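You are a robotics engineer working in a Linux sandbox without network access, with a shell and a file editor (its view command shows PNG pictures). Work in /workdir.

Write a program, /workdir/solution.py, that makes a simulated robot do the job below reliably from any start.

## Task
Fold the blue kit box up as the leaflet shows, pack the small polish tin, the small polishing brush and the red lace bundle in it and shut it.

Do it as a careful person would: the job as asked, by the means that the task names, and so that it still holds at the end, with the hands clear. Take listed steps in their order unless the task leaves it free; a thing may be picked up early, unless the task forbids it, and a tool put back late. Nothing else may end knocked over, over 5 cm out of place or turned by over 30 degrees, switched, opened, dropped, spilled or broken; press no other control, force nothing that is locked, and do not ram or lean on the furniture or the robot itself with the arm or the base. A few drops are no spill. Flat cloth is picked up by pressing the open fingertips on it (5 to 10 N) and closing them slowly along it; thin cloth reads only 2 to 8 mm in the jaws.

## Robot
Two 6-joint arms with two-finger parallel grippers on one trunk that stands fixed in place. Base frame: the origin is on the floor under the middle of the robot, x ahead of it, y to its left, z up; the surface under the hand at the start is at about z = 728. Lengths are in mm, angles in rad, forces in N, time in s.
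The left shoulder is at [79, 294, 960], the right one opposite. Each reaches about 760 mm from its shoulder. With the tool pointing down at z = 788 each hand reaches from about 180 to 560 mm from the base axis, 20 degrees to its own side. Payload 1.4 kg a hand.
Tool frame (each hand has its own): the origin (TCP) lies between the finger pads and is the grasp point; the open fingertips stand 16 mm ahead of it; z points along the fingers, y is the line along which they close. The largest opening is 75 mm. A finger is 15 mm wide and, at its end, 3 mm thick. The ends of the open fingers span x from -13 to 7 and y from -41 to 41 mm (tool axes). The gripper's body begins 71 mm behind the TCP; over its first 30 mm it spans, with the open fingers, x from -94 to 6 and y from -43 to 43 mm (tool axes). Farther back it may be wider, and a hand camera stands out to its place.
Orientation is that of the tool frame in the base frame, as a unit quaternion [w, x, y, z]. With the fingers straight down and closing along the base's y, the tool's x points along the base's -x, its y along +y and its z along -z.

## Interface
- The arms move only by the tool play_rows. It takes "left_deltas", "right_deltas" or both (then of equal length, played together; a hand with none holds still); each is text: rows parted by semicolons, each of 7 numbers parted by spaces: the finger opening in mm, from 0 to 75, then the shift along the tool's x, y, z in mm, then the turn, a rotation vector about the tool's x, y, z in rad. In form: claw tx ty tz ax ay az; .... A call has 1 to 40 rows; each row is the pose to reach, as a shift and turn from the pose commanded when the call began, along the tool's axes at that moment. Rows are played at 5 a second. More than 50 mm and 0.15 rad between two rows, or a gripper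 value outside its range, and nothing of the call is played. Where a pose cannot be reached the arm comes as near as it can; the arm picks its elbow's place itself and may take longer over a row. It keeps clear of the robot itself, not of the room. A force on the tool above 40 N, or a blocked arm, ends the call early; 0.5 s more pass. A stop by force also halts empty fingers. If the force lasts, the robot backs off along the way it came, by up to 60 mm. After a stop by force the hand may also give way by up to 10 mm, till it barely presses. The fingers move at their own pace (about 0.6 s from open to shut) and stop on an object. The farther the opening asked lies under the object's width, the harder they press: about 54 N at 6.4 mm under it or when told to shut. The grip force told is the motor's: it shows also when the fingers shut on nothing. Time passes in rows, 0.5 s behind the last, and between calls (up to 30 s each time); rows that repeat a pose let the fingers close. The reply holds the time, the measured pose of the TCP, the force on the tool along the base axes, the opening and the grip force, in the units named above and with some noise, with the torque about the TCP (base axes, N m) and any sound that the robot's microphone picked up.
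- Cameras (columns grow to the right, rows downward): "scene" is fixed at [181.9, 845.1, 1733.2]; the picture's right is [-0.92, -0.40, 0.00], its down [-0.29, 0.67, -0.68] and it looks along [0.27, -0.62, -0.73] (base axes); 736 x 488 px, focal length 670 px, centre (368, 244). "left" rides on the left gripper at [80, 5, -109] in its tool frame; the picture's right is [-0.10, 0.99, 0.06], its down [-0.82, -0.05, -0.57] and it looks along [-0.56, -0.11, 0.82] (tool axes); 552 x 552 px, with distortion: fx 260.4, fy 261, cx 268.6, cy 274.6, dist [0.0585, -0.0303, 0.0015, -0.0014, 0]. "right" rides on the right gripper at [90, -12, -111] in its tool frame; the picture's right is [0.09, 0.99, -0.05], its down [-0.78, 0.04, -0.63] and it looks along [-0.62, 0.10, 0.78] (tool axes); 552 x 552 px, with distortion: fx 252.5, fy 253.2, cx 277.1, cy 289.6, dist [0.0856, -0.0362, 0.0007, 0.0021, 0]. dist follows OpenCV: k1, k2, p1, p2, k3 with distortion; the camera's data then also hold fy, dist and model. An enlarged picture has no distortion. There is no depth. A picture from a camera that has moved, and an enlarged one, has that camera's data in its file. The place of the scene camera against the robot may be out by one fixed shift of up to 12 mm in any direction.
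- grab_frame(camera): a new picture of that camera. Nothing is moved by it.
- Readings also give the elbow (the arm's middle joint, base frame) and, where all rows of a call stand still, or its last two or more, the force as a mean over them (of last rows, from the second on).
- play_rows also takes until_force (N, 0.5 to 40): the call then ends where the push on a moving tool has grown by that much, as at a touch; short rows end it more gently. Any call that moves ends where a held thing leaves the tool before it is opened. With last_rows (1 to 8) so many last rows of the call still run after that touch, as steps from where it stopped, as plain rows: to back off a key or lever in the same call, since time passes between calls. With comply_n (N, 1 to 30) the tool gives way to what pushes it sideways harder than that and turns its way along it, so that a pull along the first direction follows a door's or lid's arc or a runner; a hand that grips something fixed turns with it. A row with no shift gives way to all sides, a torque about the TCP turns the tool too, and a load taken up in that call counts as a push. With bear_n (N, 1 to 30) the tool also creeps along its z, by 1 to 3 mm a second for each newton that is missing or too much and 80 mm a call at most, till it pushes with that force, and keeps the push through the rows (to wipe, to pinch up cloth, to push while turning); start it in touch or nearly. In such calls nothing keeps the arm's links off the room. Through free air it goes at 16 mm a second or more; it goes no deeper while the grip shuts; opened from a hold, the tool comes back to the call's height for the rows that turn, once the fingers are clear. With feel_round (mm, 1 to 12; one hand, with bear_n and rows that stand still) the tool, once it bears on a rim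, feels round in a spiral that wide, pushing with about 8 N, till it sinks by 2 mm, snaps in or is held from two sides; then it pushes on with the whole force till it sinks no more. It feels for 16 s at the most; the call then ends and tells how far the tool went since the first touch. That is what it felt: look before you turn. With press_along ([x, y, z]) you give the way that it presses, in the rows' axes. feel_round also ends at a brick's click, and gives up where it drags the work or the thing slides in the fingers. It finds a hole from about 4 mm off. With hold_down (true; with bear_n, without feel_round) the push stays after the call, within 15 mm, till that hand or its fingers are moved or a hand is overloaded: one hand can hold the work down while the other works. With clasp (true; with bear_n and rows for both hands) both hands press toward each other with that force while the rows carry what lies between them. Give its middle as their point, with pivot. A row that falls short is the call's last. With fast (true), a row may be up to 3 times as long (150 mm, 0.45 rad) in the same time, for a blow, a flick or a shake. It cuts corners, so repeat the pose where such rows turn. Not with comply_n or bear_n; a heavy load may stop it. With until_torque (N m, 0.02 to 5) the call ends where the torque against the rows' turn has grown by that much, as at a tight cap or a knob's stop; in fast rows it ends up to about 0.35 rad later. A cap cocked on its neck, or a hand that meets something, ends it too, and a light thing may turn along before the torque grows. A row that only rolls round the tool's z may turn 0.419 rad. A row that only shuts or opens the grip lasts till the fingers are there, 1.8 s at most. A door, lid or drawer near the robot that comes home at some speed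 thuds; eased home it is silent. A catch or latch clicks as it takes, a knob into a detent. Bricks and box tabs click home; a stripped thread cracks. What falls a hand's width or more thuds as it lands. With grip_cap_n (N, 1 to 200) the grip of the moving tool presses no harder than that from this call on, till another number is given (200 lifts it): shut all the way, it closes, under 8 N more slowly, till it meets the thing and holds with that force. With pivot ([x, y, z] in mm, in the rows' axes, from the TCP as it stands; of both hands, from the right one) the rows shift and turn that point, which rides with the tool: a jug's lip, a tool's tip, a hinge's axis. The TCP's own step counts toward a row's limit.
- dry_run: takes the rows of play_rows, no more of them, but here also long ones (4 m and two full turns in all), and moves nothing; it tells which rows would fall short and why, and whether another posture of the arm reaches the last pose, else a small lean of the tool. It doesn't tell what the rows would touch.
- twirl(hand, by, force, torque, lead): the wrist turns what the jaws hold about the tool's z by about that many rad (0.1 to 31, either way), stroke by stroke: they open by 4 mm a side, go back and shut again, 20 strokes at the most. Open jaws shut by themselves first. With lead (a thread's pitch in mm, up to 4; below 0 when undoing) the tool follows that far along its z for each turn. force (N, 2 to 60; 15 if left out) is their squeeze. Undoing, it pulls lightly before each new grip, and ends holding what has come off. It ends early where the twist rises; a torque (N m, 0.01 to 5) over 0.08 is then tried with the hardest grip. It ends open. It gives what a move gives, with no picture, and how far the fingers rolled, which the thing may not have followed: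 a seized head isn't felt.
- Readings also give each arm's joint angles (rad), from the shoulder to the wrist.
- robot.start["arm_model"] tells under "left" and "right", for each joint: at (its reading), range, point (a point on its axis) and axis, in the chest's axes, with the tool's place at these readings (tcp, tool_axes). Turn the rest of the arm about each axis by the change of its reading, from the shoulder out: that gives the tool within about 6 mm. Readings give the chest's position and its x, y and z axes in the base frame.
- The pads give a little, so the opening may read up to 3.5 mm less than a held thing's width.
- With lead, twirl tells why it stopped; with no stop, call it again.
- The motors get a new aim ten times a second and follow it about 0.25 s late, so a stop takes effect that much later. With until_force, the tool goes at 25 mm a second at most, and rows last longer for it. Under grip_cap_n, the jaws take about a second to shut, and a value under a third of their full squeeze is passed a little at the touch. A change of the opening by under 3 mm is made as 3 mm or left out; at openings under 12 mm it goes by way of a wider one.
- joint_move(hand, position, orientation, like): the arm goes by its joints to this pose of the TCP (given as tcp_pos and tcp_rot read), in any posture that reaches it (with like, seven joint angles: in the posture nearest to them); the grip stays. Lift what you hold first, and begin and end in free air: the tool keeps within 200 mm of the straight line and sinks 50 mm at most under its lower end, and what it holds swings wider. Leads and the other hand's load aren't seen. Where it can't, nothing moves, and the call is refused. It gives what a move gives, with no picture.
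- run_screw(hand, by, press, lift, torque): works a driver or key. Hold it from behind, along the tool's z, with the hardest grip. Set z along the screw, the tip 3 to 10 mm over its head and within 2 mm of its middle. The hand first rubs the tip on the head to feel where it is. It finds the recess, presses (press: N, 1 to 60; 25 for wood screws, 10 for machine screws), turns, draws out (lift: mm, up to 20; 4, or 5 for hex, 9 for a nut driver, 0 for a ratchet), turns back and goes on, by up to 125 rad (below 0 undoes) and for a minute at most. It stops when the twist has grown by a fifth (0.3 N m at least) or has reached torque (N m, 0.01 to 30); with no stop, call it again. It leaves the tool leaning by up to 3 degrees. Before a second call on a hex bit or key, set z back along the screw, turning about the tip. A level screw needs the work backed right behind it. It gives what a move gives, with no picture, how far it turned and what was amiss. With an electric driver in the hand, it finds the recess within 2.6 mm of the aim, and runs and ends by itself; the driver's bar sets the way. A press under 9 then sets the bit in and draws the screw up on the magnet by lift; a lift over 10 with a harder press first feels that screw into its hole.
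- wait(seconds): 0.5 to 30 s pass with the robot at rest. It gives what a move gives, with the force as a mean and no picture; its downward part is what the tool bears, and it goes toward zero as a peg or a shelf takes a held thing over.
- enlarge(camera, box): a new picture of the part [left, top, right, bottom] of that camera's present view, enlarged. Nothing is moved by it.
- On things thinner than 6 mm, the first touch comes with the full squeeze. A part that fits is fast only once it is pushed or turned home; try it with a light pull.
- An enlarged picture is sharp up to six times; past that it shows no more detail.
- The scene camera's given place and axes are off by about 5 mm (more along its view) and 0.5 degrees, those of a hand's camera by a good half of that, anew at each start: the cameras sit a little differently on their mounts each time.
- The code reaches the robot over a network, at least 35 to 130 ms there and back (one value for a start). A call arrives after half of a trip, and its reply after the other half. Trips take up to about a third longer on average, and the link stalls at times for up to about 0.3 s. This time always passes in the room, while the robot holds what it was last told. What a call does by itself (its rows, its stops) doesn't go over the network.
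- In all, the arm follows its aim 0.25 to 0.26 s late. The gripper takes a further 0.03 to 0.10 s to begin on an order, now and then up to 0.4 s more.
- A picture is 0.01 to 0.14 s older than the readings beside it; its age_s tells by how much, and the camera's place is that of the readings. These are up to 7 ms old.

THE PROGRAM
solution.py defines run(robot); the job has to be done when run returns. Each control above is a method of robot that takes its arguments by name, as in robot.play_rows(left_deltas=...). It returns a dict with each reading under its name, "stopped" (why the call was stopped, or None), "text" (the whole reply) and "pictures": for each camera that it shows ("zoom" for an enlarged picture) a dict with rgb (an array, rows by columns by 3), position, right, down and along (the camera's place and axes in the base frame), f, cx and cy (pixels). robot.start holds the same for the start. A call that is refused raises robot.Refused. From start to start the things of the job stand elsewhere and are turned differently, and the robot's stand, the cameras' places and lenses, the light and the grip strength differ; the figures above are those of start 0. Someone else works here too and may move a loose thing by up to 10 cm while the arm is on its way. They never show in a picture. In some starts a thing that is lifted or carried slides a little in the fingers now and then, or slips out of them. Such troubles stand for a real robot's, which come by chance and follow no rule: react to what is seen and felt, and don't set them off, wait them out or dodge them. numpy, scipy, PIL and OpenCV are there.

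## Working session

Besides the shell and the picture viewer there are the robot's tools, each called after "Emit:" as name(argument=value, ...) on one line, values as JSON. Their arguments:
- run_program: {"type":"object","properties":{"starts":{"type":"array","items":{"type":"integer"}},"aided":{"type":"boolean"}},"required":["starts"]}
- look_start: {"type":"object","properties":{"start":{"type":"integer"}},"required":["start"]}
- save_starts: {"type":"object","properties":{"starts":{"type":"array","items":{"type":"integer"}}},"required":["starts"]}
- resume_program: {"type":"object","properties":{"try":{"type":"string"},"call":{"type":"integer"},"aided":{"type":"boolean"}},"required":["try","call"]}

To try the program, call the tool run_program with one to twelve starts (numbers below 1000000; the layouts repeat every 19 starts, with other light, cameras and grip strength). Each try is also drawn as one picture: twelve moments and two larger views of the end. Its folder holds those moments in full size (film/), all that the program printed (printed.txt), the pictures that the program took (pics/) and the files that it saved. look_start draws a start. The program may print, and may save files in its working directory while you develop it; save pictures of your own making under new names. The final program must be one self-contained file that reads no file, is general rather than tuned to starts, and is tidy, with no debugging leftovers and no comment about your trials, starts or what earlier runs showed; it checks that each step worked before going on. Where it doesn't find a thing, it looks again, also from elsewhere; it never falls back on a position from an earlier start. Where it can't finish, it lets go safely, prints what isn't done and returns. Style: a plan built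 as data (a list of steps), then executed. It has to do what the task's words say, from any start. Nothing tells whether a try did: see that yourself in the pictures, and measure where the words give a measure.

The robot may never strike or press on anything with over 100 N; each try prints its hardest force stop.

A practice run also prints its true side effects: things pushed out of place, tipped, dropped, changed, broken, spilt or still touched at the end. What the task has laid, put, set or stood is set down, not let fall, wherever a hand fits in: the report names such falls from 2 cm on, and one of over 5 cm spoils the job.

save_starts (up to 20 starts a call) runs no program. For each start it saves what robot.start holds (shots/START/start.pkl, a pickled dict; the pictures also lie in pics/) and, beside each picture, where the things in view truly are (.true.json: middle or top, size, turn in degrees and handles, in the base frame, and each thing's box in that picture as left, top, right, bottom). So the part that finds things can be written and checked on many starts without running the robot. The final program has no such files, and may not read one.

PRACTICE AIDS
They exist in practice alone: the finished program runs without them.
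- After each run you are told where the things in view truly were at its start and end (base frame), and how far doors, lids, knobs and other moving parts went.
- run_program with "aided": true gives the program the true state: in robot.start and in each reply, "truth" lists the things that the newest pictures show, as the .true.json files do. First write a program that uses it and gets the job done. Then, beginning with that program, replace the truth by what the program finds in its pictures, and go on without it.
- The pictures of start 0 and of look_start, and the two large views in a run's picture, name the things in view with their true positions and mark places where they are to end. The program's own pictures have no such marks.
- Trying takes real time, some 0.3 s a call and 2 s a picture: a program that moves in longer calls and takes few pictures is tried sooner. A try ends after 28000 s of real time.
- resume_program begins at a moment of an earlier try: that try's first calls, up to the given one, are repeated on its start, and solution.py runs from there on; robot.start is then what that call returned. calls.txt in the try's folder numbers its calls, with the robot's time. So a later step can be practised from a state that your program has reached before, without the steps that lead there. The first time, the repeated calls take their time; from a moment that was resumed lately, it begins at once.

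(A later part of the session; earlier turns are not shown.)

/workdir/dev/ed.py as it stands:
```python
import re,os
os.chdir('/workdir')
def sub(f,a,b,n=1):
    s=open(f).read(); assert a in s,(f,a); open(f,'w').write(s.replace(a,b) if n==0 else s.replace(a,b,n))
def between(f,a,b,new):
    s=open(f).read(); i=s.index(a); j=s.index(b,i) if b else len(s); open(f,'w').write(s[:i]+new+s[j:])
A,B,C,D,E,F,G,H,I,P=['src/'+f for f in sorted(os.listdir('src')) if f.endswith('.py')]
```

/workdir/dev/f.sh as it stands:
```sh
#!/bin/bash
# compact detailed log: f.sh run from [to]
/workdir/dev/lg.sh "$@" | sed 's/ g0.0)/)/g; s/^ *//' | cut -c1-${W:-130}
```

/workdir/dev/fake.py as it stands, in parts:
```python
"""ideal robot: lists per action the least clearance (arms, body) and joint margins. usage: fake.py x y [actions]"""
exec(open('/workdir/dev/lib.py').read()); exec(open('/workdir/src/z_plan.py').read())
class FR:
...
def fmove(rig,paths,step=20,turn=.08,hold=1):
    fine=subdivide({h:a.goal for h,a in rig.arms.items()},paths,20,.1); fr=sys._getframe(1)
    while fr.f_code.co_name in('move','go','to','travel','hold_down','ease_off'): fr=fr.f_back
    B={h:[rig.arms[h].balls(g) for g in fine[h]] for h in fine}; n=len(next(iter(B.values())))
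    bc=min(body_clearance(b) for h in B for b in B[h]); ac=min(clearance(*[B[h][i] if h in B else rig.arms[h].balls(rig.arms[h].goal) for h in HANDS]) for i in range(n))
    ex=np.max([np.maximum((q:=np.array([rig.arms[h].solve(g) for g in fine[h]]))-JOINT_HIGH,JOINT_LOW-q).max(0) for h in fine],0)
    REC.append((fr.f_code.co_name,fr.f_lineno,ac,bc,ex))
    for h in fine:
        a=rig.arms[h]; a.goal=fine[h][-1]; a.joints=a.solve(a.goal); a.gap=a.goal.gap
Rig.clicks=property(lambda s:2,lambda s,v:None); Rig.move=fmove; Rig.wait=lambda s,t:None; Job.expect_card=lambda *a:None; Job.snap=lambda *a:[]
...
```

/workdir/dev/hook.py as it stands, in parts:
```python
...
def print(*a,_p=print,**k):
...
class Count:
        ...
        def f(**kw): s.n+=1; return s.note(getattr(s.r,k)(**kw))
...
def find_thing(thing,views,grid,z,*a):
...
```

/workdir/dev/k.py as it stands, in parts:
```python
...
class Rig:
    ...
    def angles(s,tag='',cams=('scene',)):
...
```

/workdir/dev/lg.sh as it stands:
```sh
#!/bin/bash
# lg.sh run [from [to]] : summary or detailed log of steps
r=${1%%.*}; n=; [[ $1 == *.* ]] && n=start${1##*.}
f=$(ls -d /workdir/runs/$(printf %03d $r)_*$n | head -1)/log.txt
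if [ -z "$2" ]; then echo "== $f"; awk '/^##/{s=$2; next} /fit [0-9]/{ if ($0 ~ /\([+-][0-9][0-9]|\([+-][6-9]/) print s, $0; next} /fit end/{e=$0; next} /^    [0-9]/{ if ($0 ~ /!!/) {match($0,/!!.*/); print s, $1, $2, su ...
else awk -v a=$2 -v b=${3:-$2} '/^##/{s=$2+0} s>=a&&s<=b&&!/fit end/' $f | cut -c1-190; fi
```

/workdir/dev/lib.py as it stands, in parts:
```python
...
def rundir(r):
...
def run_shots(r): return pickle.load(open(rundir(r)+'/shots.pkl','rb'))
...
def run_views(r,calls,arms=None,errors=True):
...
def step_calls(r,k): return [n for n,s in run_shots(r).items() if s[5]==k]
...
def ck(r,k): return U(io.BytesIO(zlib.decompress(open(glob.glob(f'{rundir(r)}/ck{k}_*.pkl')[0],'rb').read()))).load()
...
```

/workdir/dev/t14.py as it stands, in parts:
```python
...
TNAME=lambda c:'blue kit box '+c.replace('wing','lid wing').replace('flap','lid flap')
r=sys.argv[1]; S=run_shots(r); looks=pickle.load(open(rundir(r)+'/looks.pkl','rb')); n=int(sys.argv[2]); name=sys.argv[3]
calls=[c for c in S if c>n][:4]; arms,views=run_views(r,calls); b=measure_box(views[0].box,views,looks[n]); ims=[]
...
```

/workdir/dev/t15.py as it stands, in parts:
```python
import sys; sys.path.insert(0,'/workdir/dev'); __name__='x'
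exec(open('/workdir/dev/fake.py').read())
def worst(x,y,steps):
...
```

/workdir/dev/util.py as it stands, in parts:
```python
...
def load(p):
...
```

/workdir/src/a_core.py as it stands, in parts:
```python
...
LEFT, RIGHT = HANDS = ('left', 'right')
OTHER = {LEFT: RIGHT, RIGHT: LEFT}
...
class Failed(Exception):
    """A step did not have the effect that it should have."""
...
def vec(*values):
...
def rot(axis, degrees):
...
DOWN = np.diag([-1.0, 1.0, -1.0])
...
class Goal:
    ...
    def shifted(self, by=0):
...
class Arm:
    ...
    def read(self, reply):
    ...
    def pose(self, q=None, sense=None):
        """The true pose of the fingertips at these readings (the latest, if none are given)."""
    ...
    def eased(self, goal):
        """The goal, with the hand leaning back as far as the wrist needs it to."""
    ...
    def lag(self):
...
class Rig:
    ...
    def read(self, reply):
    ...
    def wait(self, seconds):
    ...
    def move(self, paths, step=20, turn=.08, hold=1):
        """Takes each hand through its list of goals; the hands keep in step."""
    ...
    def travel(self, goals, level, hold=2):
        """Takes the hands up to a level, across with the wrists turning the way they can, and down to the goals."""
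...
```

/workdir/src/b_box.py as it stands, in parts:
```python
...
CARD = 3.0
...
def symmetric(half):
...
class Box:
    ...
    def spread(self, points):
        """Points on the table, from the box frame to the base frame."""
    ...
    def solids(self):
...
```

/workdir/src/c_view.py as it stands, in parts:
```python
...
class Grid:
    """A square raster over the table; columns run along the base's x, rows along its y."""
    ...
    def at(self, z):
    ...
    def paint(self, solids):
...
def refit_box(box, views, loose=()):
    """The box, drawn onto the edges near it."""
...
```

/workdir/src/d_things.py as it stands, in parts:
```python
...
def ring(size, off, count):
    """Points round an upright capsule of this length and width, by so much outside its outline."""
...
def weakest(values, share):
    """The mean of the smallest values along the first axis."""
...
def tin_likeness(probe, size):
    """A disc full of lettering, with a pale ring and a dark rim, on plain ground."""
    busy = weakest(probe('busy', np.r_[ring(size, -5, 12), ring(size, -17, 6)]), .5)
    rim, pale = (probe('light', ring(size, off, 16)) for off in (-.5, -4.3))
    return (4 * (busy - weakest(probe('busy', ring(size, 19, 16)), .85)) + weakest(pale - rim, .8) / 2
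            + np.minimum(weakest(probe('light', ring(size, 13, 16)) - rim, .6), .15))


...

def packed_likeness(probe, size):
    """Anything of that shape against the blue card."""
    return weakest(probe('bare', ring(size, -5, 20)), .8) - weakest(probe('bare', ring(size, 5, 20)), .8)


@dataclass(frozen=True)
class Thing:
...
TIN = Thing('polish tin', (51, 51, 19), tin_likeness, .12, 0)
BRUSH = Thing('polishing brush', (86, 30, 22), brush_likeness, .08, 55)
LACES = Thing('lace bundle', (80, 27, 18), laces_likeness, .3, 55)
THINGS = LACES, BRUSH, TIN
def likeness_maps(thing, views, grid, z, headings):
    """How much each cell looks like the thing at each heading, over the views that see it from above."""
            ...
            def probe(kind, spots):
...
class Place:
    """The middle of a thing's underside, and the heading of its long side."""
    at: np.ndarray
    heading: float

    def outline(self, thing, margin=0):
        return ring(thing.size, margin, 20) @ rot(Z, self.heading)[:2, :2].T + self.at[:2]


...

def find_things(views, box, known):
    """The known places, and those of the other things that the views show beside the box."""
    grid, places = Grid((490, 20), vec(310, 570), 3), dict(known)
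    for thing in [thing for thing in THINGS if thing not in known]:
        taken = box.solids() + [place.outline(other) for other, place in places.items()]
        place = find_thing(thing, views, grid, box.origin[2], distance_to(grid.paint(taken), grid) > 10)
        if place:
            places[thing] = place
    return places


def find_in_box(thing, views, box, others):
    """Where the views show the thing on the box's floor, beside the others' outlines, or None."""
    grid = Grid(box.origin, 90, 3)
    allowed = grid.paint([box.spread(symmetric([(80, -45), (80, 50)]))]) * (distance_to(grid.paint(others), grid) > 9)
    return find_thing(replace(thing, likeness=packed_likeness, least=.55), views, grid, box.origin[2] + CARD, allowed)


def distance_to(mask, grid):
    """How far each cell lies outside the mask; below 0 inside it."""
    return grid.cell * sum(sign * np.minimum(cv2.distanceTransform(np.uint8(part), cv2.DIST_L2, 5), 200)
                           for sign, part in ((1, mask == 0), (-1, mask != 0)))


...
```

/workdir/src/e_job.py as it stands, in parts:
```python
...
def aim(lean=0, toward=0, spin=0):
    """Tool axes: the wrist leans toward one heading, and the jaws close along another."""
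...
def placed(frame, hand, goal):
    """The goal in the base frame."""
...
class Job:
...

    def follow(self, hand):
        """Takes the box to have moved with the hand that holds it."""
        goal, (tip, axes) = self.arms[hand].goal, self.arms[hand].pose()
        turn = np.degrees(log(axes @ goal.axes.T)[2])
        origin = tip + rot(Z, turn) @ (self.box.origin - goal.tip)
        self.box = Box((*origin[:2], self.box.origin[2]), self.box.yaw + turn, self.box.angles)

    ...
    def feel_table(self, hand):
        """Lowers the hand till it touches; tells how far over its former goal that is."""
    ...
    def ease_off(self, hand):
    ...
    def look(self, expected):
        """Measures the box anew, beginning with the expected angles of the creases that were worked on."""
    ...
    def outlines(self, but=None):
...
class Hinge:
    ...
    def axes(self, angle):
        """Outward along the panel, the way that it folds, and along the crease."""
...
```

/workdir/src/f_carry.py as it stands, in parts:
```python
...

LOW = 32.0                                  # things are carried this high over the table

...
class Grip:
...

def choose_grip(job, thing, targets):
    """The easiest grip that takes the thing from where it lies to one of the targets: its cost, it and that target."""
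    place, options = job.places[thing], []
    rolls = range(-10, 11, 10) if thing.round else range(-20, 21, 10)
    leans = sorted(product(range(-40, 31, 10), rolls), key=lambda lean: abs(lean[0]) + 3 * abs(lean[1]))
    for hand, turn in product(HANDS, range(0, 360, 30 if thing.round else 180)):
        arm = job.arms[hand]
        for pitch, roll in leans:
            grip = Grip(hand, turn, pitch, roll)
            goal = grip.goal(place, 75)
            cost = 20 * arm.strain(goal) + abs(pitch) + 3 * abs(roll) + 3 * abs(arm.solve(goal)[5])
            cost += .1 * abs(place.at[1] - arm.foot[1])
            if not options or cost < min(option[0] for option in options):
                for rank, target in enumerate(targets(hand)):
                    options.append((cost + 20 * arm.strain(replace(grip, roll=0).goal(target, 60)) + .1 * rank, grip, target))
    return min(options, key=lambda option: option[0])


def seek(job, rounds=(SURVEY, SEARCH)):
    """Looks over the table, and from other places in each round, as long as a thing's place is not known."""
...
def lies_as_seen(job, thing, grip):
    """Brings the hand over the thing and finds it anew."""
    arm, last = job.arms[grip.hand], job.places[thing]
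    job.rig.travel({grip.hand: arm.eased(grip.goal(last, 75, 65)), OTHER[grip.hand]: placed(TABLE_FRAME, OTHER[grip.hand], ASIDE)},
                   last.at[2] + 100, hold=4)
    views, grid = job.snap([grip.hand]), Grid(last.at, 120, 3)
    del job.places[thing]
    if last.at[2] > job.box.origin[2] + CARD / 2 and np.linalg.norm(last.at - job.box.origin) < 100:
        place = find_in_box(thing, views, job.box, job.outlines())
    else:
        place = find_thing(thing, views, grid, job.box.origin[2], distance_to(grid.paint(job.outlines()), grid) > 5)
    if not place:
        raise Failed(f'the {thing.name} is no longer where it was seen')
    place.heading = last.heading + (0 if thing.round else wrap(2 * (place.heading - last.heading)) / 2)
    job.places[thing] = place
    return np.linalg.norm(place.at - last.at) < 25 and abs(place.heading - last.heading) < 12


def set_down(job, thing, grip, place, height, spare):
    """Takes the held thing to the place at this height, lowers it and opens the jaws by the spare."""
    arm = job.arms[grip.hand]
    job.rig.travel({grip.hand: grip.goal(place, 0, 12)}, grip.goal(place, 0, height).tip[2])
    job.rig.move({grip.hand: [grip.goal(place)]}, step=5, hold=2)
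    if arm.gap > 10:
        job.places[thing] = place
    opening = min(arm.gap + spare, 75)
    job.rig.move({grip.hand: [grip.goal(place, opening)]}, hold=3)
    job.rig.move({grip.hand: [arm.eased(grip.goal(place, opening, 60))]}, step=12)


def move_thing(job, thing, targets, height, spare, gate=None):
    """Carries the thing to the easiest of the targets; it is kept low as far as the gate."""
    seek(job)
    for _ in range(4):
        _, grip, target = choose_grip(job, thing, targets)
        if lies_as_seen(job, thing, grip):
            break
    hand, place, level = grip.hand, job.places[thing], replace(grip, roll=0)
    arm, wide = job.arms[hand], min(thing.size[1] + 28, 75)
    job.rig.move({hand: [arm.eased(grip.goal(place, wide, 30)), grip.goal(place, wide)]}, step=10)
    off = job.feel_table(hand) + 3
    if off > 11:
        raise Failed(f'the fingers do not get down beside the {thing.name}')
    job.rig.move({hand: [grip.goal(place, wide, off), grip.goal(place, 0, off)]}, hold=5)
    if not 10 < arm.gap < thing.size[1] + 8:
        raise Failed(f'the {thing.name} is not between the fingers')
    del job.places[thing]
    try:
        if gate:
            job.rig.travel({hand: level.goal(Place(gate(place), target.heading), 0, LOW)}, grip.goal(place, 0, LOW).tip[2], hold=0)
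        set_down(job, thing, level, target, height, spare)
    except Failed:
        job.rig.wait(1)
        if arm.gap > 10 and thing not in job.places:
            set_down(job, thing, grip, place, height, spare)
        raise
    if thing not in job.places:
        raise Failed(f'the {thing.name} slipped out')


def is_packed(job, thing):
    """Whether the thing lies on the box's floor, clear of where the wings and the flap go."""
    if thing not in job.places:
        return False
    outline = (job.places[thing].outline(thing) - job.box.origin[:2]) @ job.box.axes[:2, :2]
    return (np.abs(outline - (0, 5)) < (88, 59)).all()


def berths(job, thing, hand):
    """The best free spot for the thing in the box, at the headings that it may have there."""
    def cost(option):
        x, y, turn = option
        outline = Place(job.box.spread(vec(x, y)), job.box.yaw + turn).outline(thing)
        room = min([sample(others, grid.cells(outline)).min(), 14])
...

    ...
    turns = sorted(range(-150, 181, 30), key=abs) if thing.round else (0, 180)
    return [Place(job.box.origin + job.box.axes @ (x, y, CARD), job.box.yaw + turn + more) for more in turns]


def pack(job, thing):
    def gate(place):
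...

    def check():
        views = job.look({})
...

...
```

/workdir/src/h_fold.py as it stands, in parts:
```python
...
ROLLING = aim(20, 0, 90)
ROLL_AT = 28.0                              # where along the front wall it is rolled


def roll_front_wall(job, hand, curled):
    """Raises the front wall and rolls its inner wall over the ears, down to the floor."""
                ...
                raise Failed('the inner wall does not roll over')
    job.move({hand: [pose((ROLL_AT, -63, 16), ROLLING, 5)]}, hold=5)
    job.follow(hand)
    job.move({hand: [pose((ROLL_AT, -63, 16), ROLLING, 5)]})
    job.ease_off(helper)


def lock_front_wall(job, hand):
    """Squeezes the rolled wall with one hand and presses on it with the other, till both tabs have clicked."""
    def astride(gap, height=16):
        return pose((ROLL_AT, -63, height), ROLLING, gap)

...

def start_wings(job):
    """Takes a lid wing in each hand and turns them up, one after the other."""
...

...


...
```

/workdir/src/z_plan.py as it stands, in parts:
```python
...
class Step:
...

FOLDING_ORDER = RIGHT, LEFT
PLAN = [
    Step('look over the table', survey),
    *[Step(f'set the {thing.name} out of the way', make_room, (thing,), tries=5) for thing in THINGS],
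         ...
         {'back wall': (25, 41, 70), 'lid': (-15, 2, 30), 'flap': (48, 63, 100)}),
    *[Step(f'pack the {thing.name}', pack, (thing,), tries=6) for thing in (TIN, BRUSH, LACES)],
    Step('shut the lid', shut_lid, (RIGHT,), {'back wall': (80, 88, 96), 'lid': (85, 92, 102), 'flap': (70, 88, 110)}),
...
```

```bash
cd /workdir && W=140 dev/f.sh 63.2 15 | sed -n '14,30p' | sed 's/ l(4[^)]*-30)//'; echo; W=140 dev/f.sh 63.4 15 | sed -n '14,38p' | sed 's/ l(4[^)]*-30)//'; echo;  W=140 dev/f.sh 63.16 15 | sed -n '14,30p' | sed 's/ l(4[^)]*-30)//'
```

```text
435 roll_fron  r(29,-55,46 lag 2,-2,7 F 0,0,-7 g54.4) wt=82 rs=88 lfe=94
436 roll_fron  r(28,-59,38 lag 3,2,6 F 0,-2,-7 g54.4) wt=98 rs=90 rfe=92 lfe=90
437 roll_fron  r(28,-62,32 lag 3,4,3 F 0,-4,-6 g51.5) iw=25
438 roll_fron  r(28,-65,26 lag 3,5,1 F 0,-5,-5 g48.0) iw=42 rfe=90
439 roll_fron  r(27,-70,22 lag 4,7,-1 F 0,-6,-4 g42.2) iw=59 box415,15,-94.0
440 roll_fron  r(24,-68,20 lag 7,1,-3 F 0,-7,-2 g35.8) fw=89
441 roll_fron  r(22,-59,22 lag 9,-4,-6 g16.6) wt=85 iw=78 box411,18,-96.3
442 ease_off  l(45,12,16 lag 0,3,2) wt=71 iw=109 rs=88 box415,16,-94.0
443 travel  l(63,-61,52 lag -3,1,3)
444 lock_fron  r(27,-59,20 lag 4,-4,-4 g8.6)
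445 lock_fron  l(63,-62,51 lag -3,2,-3)
446 lock_fron  l(66,-66,42 lag -6,6,6 F 0,0,-30)
>> heard: click, click
447 lock_fron  r(28,-60,17 lag 3,-3,-1 g39.7) fw=90 wt=89 iw=90
448 ease_off  l(61,-57,65 lag -1,-3,-2)
449 lock_fron  r(29,-59,73 lag 2,-4,-3 g39.7)
450 travel  l(139,99,150 lag 1,1,0) r(140,98,149 lag 0,2,1)

310 roll_fron  r(32,-64,51 lag -1,7,2 F 0,0,-7 g54.8) wt=81
311 roll_fron  r(31,-65,45 lag 0,9,-1 F 0,-2,-7 g55.2) wt=98 rs=91 rfe=94
312 roll_fron  r(30,-66,43 lag 1,8,-8 F 0,-4,-6 g52.0) iw=14 box427,12,-87.7
313 roll_fron  r(30,-66,38 lag 1,7,-11 F 0,-5,-5 g48.0) iw=32 lfe=93
314 roll_fron  r(27,-65,26 lag 4,2,-5 F 0,-6,-4 g42.4) iw=56 rfe=92
315 roll_fron  r(26,-61,23 lag 5,-5,-6 F 0,-7,-2 g35.2) lfe=91
316 roll_fron  r(28,-51,25 lag 3,-12,-9 g18.0) fw=89 iw=61 rfe=90
317 ease_off  l(44,14,17 lag 1,1,1) wt=94 iw=66
318 travel  l(61,-62,53 lag -1,2,2) wt=92 iw=69 bw=7 box427,14,-88.3
319 lock_fron  r(27,-50,25 lag 4,-13,-9 g16.8) iw=70
320 lock_fron  l(60,-61,51 lag 0,1,-3) wt=90
321 lock_fron  l(65,-65,40 lag -5,5,8 F 0,0,-30) wt=87 iw=76 lfe=90
322 lock_fron  r(28,-51,21 lag 3,-12,-5 g40.0) wt=93 iw=58 ls=89
323 ease_off  l(59,-58,65 lag 1,-2,-2)
324 lock_fron  r(27,-50,22 lag 4,-13,-6 g15.2) wt=80 iw=87 bw=9 rs=89 box428,13,-89.4
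325 lock_fron  l(59,-60,51 lag 1,0,-3) wt=76 iw=94
326 lock_fron  l(63,-63,41 lag -3,3,7 F 0,0,-32) wt=70 iw=108
327 lock_fron  r(27,-53,20 lag 4,-10,-4 g39.6)
328 ease_off  l(57,-58,66 lag 3,-2,-3)
329 lock_fron  r(28,-54,20 lag 3,-9,-4 g9.6)
330 lock_fron  l(59,-60,51 lag 1,0,-3)
331 lock_fron  l(64,-63,41 lag -4,3,7 F 0,0,-34) wt=72
>> heard: click, click
332 lock_fron  r(28,-54,20 lag 3,-9,-4 g39.6) fw=91 wt=87 iw=92
333 ease_off  l(58,-58,65 lag 2,-2,-2)

325 roll_fron  r(31,-49,53 lag 0,-8,0 F 0,0,-7 g55.1) wt=68
326 roll_fron  r(30,-52,46 lag 1,-5,-2 F 0,-2,-7 g55.1) wt=71 iw=28
327 roll_fron  r(30,-53,41 lag 1,-5,-5 F 0,-4,-6 g52.6) wt=74 iw=44
328 roll_fron  r(32,-59,30 lag -1,-1,-3 F 0,-5,-5 g49.0) iw=80
329 roll_fron  r(31,-60,24 lag 0,-3,-3 F 0,-6,-4 g42.5) wt=76 iw=91 rfe=90
330 roll_fron  r(30,-58,22 lag 1,-8,-5 F 0,-7,-2 g36.0) iw=94
331 roll_fron  r(27,-46,24 lag 4,-17,-8 g10.4) wt=70 iw=105 box419,19,-89.4
332 ease_off  l(45,12,16 lag 0,3,2) iw=109
333 travel  l(62,-61,52 lag -2,1,3)
334 lock_fron  r(28,-49,23 lag 3,-14,-7 g9.4)
335 lock_fron  l(62,-62,45 lag -2,2,3)
336 lock_fron  l(67,-61,37 lag -7,1,11 F 0,0,-30)
337 lock_fron  r(27,-50,23 lag 4,-13,-7 g39.6) wt=65 iw=87
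338 ease_off  l(61,-58,63 lag -1,-2,0) fw=87 ls=88
339 lock_fron  r(28,-53,22 lag 3,-10,-6 g9.0) fw=90 iw=114 box415,18,-90.0
340 lock_fron  l(63,-64,45 lag -3,4,3)
341 lock_fron  l(68,-65,36 lag -8,5,12 F 0,0,-32)
```

```bash
cd /workdir/dev && cat > t17.py <<'EOF'
"""own likeness of things inside the box"""
exec(open('/workdir/dev/lib.py').read())
for r in sys.argv[1:]:
    S=run_shots(r); looks=pickle.load(open(rundir(r)+'/looks.pkl','rb')); K=max(s[5] for s in S.values())
    for k in range(K-4,K):
        calls=step_calls(r,k)[-4:]; arms,views=run_views(r,calls); box=ck(r,k+1).box; box=refit_box(box,views)
        grid=Grid(box.origin,90,3); allowed=grid.paint([box.spread(symmetric([(80,-45),(80,50)]))]); s=''
        for t in THINGS:
            for tt in t,replace(t,likeness=packed_likeness):
                H=np.arange(0,180,180 if t.round else 10); m=likeness_maps(tt,views,grid,box.origin[2]+3,H)*allowed; i,*c=np.unravel_index(m.argmax(),m.shape)
                s+=' %.2f(%d,%d)'%(m.max(),*((grid.xy[tuple(c)]-box.origin[:2])@box.axes[:2,:2]))
            s+=' |'
        print(r,k,s)
EOF
python3 t17.py 63.2 63.4 67 62.5
```

```text
63.2 20  -0.00(90,-89) 0.22(78,-41) | 0.02(2,6) 0.16(78,-38) | 0.10(75,-44) 0.05(-54,38) |
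63.2 21  0.04(-2,-45) 0.35(-11,-12) | -0.00(90,-89) 0.35(-20,-6) | 0.07(78,-44) 0.77(-2,0) |
63.2 22  0.13(17,21) 0.48(56,6) | 0.46(50,0) 0.62(53,0) | 0.07(75,-44) 0.74(-5,0) |
63.2 23  0.42(-63,2) 0.71(-63,2) | 0.46(51,-2) 0.71(-65,0) | 0.08(75,-44) 0.72(-2,0) |
63.4 20  -0.00(89,-90) 0.18(77,-42) | 0.02(15,8) 0.15(-68,21) | 0.05(74,-27) 0.05(-56,39) |
63.4 21  0.00(8,-45) 0.36(-9,-5) | 0.02(-65,21) 0.34(0,17) | 0.04(-21,-26) 0.76(0,2) |
63.4 22  0.12(-21,-17) 0.46(-56,12) | 0.49(-53,6) 0.63(-53,3) | 0.06(-75,-44) 0.73(3,2) |
63.4 23  0.75(51,8) 0.61(57,14) | 0.49(-53,6) 0.69(57,5) | 0.08(80,-42) 0.68(0,2) |
67 20  -0.00(89,-90) 0.17(77,-39) | 0.01(20,-15) 0.15(-68,18) | 0.07(77,-42) 0.05(-56,39) |
67 21  0.01(39,14) 0.35(8,-9) | 0.02(-65,21) 0.34(-12,-8) | 0.07(74,-45) 0.80(0,2) |
67 22  0.03(2,-45) 0.34(-12,-8) | 0.04(-80,18) 0.34(-18,-2) | 0.07(77,-42) 0.80(-2,0) |
67 23  0.57(56,-6) 0.73(59,-6) | 0.17(59,-6) 0.74(59,-6) | 0.09(74,-45) 0.79(-2,0) |
62.5 20  -0.00(88,-91) 0.16(77,-39) | 0.02(20,-33) 0.15(77,-36) | 0.03(77,-45) 0.06(-62,36) |
62.5 21  0.04(8,-45) 0.35(-3,-11) | 0.02(-32,42) 0.33(20,-6) | 0.06(-15,-23) 0.80(2,0) |
62.5 22  0.17(-26,24) 0.51(-48,-2) | 0.50(-50,3) 0.71(-50,3) | 0.03(-3,-26) 0.78(5,0) |
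62.5 23  0.48(57,2) 0.69(60,2) | 0.50(-50,3) 0.72(-50,3) | 0.08(77,-45) 0.75(2,0) |
```

```bash
cd /workdir
cat > /tmp/e4.py <<'EOF'
exec(open('/workdir/dev/ed.py').read())
# lock
sub(E,'''    def follow(self, hand):
        """Takes the box to have moved with the hand that holds it."""
        goal, (tip, axes) = self.arms[hand].goal, self.arms[hand].pose()
''','''    def follow(self, hand, grip):
        """Takes the box to have moved with the hand that holds it by this grip."""
        goal, (tip, axes) = placed(self.box, hand, grip), self.arms[hand].pose()
''')
sub(H,'''    job.move({hand: [pose((ROLL_AT, -63, 16), ROLLING, 5)]}, hold=5)
    job.follow(hand)
    job.move({hand: [pose((ROLL_AT, -63, 16), ROLLING, 5)]})
''','''    job.move({hand: [ASTRIDE]}, hold=5)
''')
sub(H,"# where along the front wall it is rolled\n","# where along the front wall it is rolled\nASTRIDE = pose((ROLL_AT, -63, 12), ROLLING, 2)\n")
between(H,"    def astride(gap, height=16):","def start_wings",'''    helper, on_top, arm = OTHER[hand], pose((60, -60, 48), aim(32)), job.arms[hand]
    curled = job.box.angles['wall top'] + job.box.angles['inner wall']
    if curled < 150 or job.box.angles['front wall'] < 75:
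        job.rig.clicks = 0
        roll_front_wall(job, hand, min(curled, 115))
    else:
        job.travel({hand: replace(ASTRIDE, gap=56), helper: on_top.shifted(17 * Z)}, 70)
    for press in 30, 32, 34:
        job.move({hand: [ASTRIDE]}, hold=5)
        for _ in range(3):
            if arm.gap > 9.3:
                job.move({hand: [ASTRIDE.shifted(4 * Z), replace(ASTRIDE, force=-1.5 * Z), ASTRIDE]}, hold=5)
        if arm.gap < 7:
            raise Failed('the rolled wall is not between the fingers')
        job.follow(hand, ASTRIDE)
        job.travel({helper: on_top}, 65)
        job.move({helper: [replace(on_top, force=-press * Z)]}, hold=5)
        job.rig.move({hand: [replace(arm.goal, gap=44)]}, hold=4)
        job.ease_off(helper)
        if job.rig.clicks >= 2:
            break
    job.rig.move({hand: [arm.goal.shifted(58 * Z)]})
    if job.rig.clicks < 2:
        raise Failed('the tabs have not clicked home')


''')
# things
sub(D,'''    """A disc full of lettering, with a pale ring and a dark rim, on plain ground."""''','''    """A disc full of lettering, with a pale ring and a dark rim, on plain wood; or any disc on the blue card."""''')
sub(D,'''    return (4 * (busy - weakest(probe('busy', ring(size, 19, 16)), .85)) + weakest(pale - rim, .8) / 2
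            + np.minimum(weakest(probe('light', ring(size, 13, 16)) - rim, .6), .15))
''','''    on_wood = (4 * (busy - weakest(probe('busy', ring(size, 19, 16)), .85)) + weakest(pale - rim, .8) / 2
               + np.minimum(weakest(probe('light', ring(size, 13, 16)) - rim, .6), .15))
    on_card = weakest(probe('bare', ring(size, -5, 20)), .8) - weakest(probe('bare', ring(size, 5, 20)), .8)
    return np.maximum(on_wood, on_card - .42)
''')
between(D,"def packed_likeness","@dataclass(frozen=True)","")
sub(D,"    heading: float\n\n    def outline","    heading: float\n    boxed: bool = False\n\n    def outline")
between(D,"def find_things(views","def distance_to",'''def find_things(views, box, known):
    """The known places, and those of the other things that the views show outside the box."""
    grid, places = Grid((490, 20), vec(310, 570), 3), dict(known)
    tray = [box.solids()[0]] if box.angles['front wall'] > 45 else []
    for thing in [thing for thing in THINGS if thing not in known]:
        taken = tray + [place.outline(other) for other, place in places.items()]
        place = find_thing(thing, views, grid, box.origin[2], distance_to(grid.paint(taken), grid) > 10)
        if place:
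            places[thing] = place
    return places


def find_in_box(thing, views, box, others):
    """Where the views show the thing on the box's floor, beside the others' outlines, or None."""
    grid = Grid(box.origin, 90, 3)
    allowed = grid.paint([box.spread(symmetric([(80, -45), (80, 50)]))]) * (distance_to(grid.paint(others), grid) > 9)
    place = find_thing(replace(thing, least=max(thing.least, .15)), views, grid, box.origin[2] + CARD, allowed)
    return place and replace(place, boxed=True)


''')
between(F,"LOW = 32","def choose_grip",'''LOW, HIGH = 32.0, 66.0                      # things are carried this high over the table, and over the box's wall


@dataclass
class Grip:
    """A way to hold a thing: the hand, its heading against the thing's, and its lean along and across the thing."""
    hand: str
    turn: float
    pitch: float
    roll: float
    rise: float                             # of the fingertips over the thing's underside

    def goal(self, place, gap=0, height=0):
        axes = rot(Z, place.heading + self.turn) @ rot(X, self.roll) @ rot(Y, self.pitch) @ DOWN
        return pose(place.at + (6 + self.rise + height) * Z, axes, gap, at=(-2, 0, -6))


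''')
sub(F,"Grip(hand, turn, pitch, roll)","Grip(hand, turn, pitch, roll, 2 + abs(roll) / 4)")
sub(F,"    if last.at[2] > job.box.origin[2] + CARD / 2 and np.linalg.norm(last.at - job.box.origin) < 100:","    if last.boxed:")
between(F,"def set_down(job","def is_packed",'''def set_down(job, thing, grip, place, height, spare):
    """Takes the held thing to the place at this height, lowers it with care and opens the jaws by the spare."""
    arm, above = job.arms[grip.hand], grip.goal(place, 0, height)
    job.rig.travel({grip.hand: arm.eased(above)}, above.tip[2], hold=1)
    for lower in np.linspace(height, 0, int(height / 16) + 1)[1:]:
        job.rig.move({grip.hand: [grip.goal(place, 0, lower)]}, step=8, hold=1 + (lower == 0))
        if arm.lag()[2] < -12:
            raise Failed(f'something is in the way of the {thing.name}')
    if arm.gap > 10:
        job.places[thing] = place
    opening = min(arm.gap + spare, 75)
    job.rig.move({grip.hand: [grip.goal(place, opening)]}, hold=3)
    job.rig.move({grip.hand: [arm.eased(grip.goal(place, opening, 60))]}, step=12)


def take_hold(job, thing, grip):
    """Sets the open fingers down on both sides of the thing and shuts them."""
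    hand, place = grip.hand, job.places[thing]
    arm, wide = job.arms[hand], min(thing.size[1] + (14 if place.boxed else 28), 75)
    job.rig.move({hand: [arm.eased(grip.goal(place, wide, 50)), grip.goal(place, wide)]}, step=10)
    off = job.feel_table(hand) + 1
    if off > 11:
        raise Failed(f'the fingers do not get down beside the {thing.name}')
    job.rig.move({hand: [grip.goal(place, wide, off), grip.goal(place, 0, off - abs(grip.roll) / 4)]}, hold=5)
    if not 10 < arm.gap < thing.size[1] + 8:
        raise Failed(f'the {thing.name} is not between the fingers')


def move_thing(job, thing, targets, height, spare, gate=None):
    """Carries the thing to the easiest of the targets; it is kept low as far as the gate."""
    for _ in range(4):
        _, grip, target = choose_grip(job, thing, targets)
        if lies_as_seen(job, thing, grip):
            break
    take_hold(job, thing, grip)
    arm, place, level = job.arms[grip.hand], job.places.pop(thing), replace(grip, roll=0)
    try:
        if gate:
            job.rig.travel({grip.hand: level.goal(Place(gate(place), target.heading), 0, LOW)}, grip.goal(place, 0, LOW).tip[2], hold=0)
        set_down(job, thing, level, target, height, spare)
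    except Failed:
        job.rig.wait(1)
        if arm.gap > 10 and thing not in job.places:
            set_down(job, thing, grip, place, height, spare)
        raise
    if thing not in job.places:
        raise Failed(f'the {thing.name} slipped out')


''')
sub(F,"job.box.yaw + turn + more) for more in turns]","job.box.yaw + turn + more, True) for more in turns]")
between(F,"def pack(job, thing):",None,'''def take_stock(job):
    """Looks what lies in the box, and seeks on the table what is missing."""
    views = job.look({})
    job.places = {thing: place for thing, place in job.places.items() if not place.boxed}
    for thing in [thing for thing in THINGS if thing not in job.places]:
        place = find_in_box(thing, views, job.box, job.outlines())
        if place:
            job.places[thing] = place
    seek(job)


def pack(job, *things):
    """Sees to it that these things lie in the box."""
    def gate(place):
        return job.box.origin + job.box.axes @ (175 * np.sign((place.at - job.box.origin) @ job.box.axes[:, 0]), -10, 0)

    take_stock(job)
    for thing in things:
        if not is_packed(job, thing):
            far = np.linalg.norm(job.places[thing].at - job.box.origin) > 190
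            move_thing(job, thing, {hand: berths(job, thing, hand) for hand in HANDS}.get, HIGH, 10, gate if far else None)
            take_stock(job)
    for thing in things:
        if not is_packed(job, thing):
            raise Failed(f'the {thing.name} is not seen lying well inside the box')
''')
sub(F,"""    if thing not in job.places:
        return False
    outline""","""    outline""")
sub(F,"return (np.abs(outline - (0, 5)) < (88, 59)).all()","return job.places[thing].boxed and (np.abs(outline - (0, 5)) < (88, 59)).all()")
sub(P,"""    *[Step(f'pack the {thing.name}', pack, (thing,), tries=6) for thing in (TIN, BRUSH, LACES)],""",
"""    *[Step(f'pack the {thing.name}', pack, PACKING_ORDER[:count], tries=6) for count, thing in enumerate(PACKING_ORDER, 1)],""")
sub(P,"FOLDING_ORDER = RIGHT, LEFT\n","FOLDING_ORDER = RIGHT, LEFT\nPACKING_ORDER = TIN, BRUSH, LACES\n")
sub('dev/fake.py',"a.gap=a.goal.gap","a.gap=8.6 if a.goal.gap==2 else a.goal.gap")
EOF
python3 /tmp/e4.py && (cd dev; python3 fake.py 390 10 15) && python3 dev/mk.py
```

```text
15 roll the front wall over and lock it | roll_f:138 b11; roll_f:148 a21; roll_f:152 a20; roll_f:153 a16; lock_f:166 a16; lock_f:173 a16;
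```

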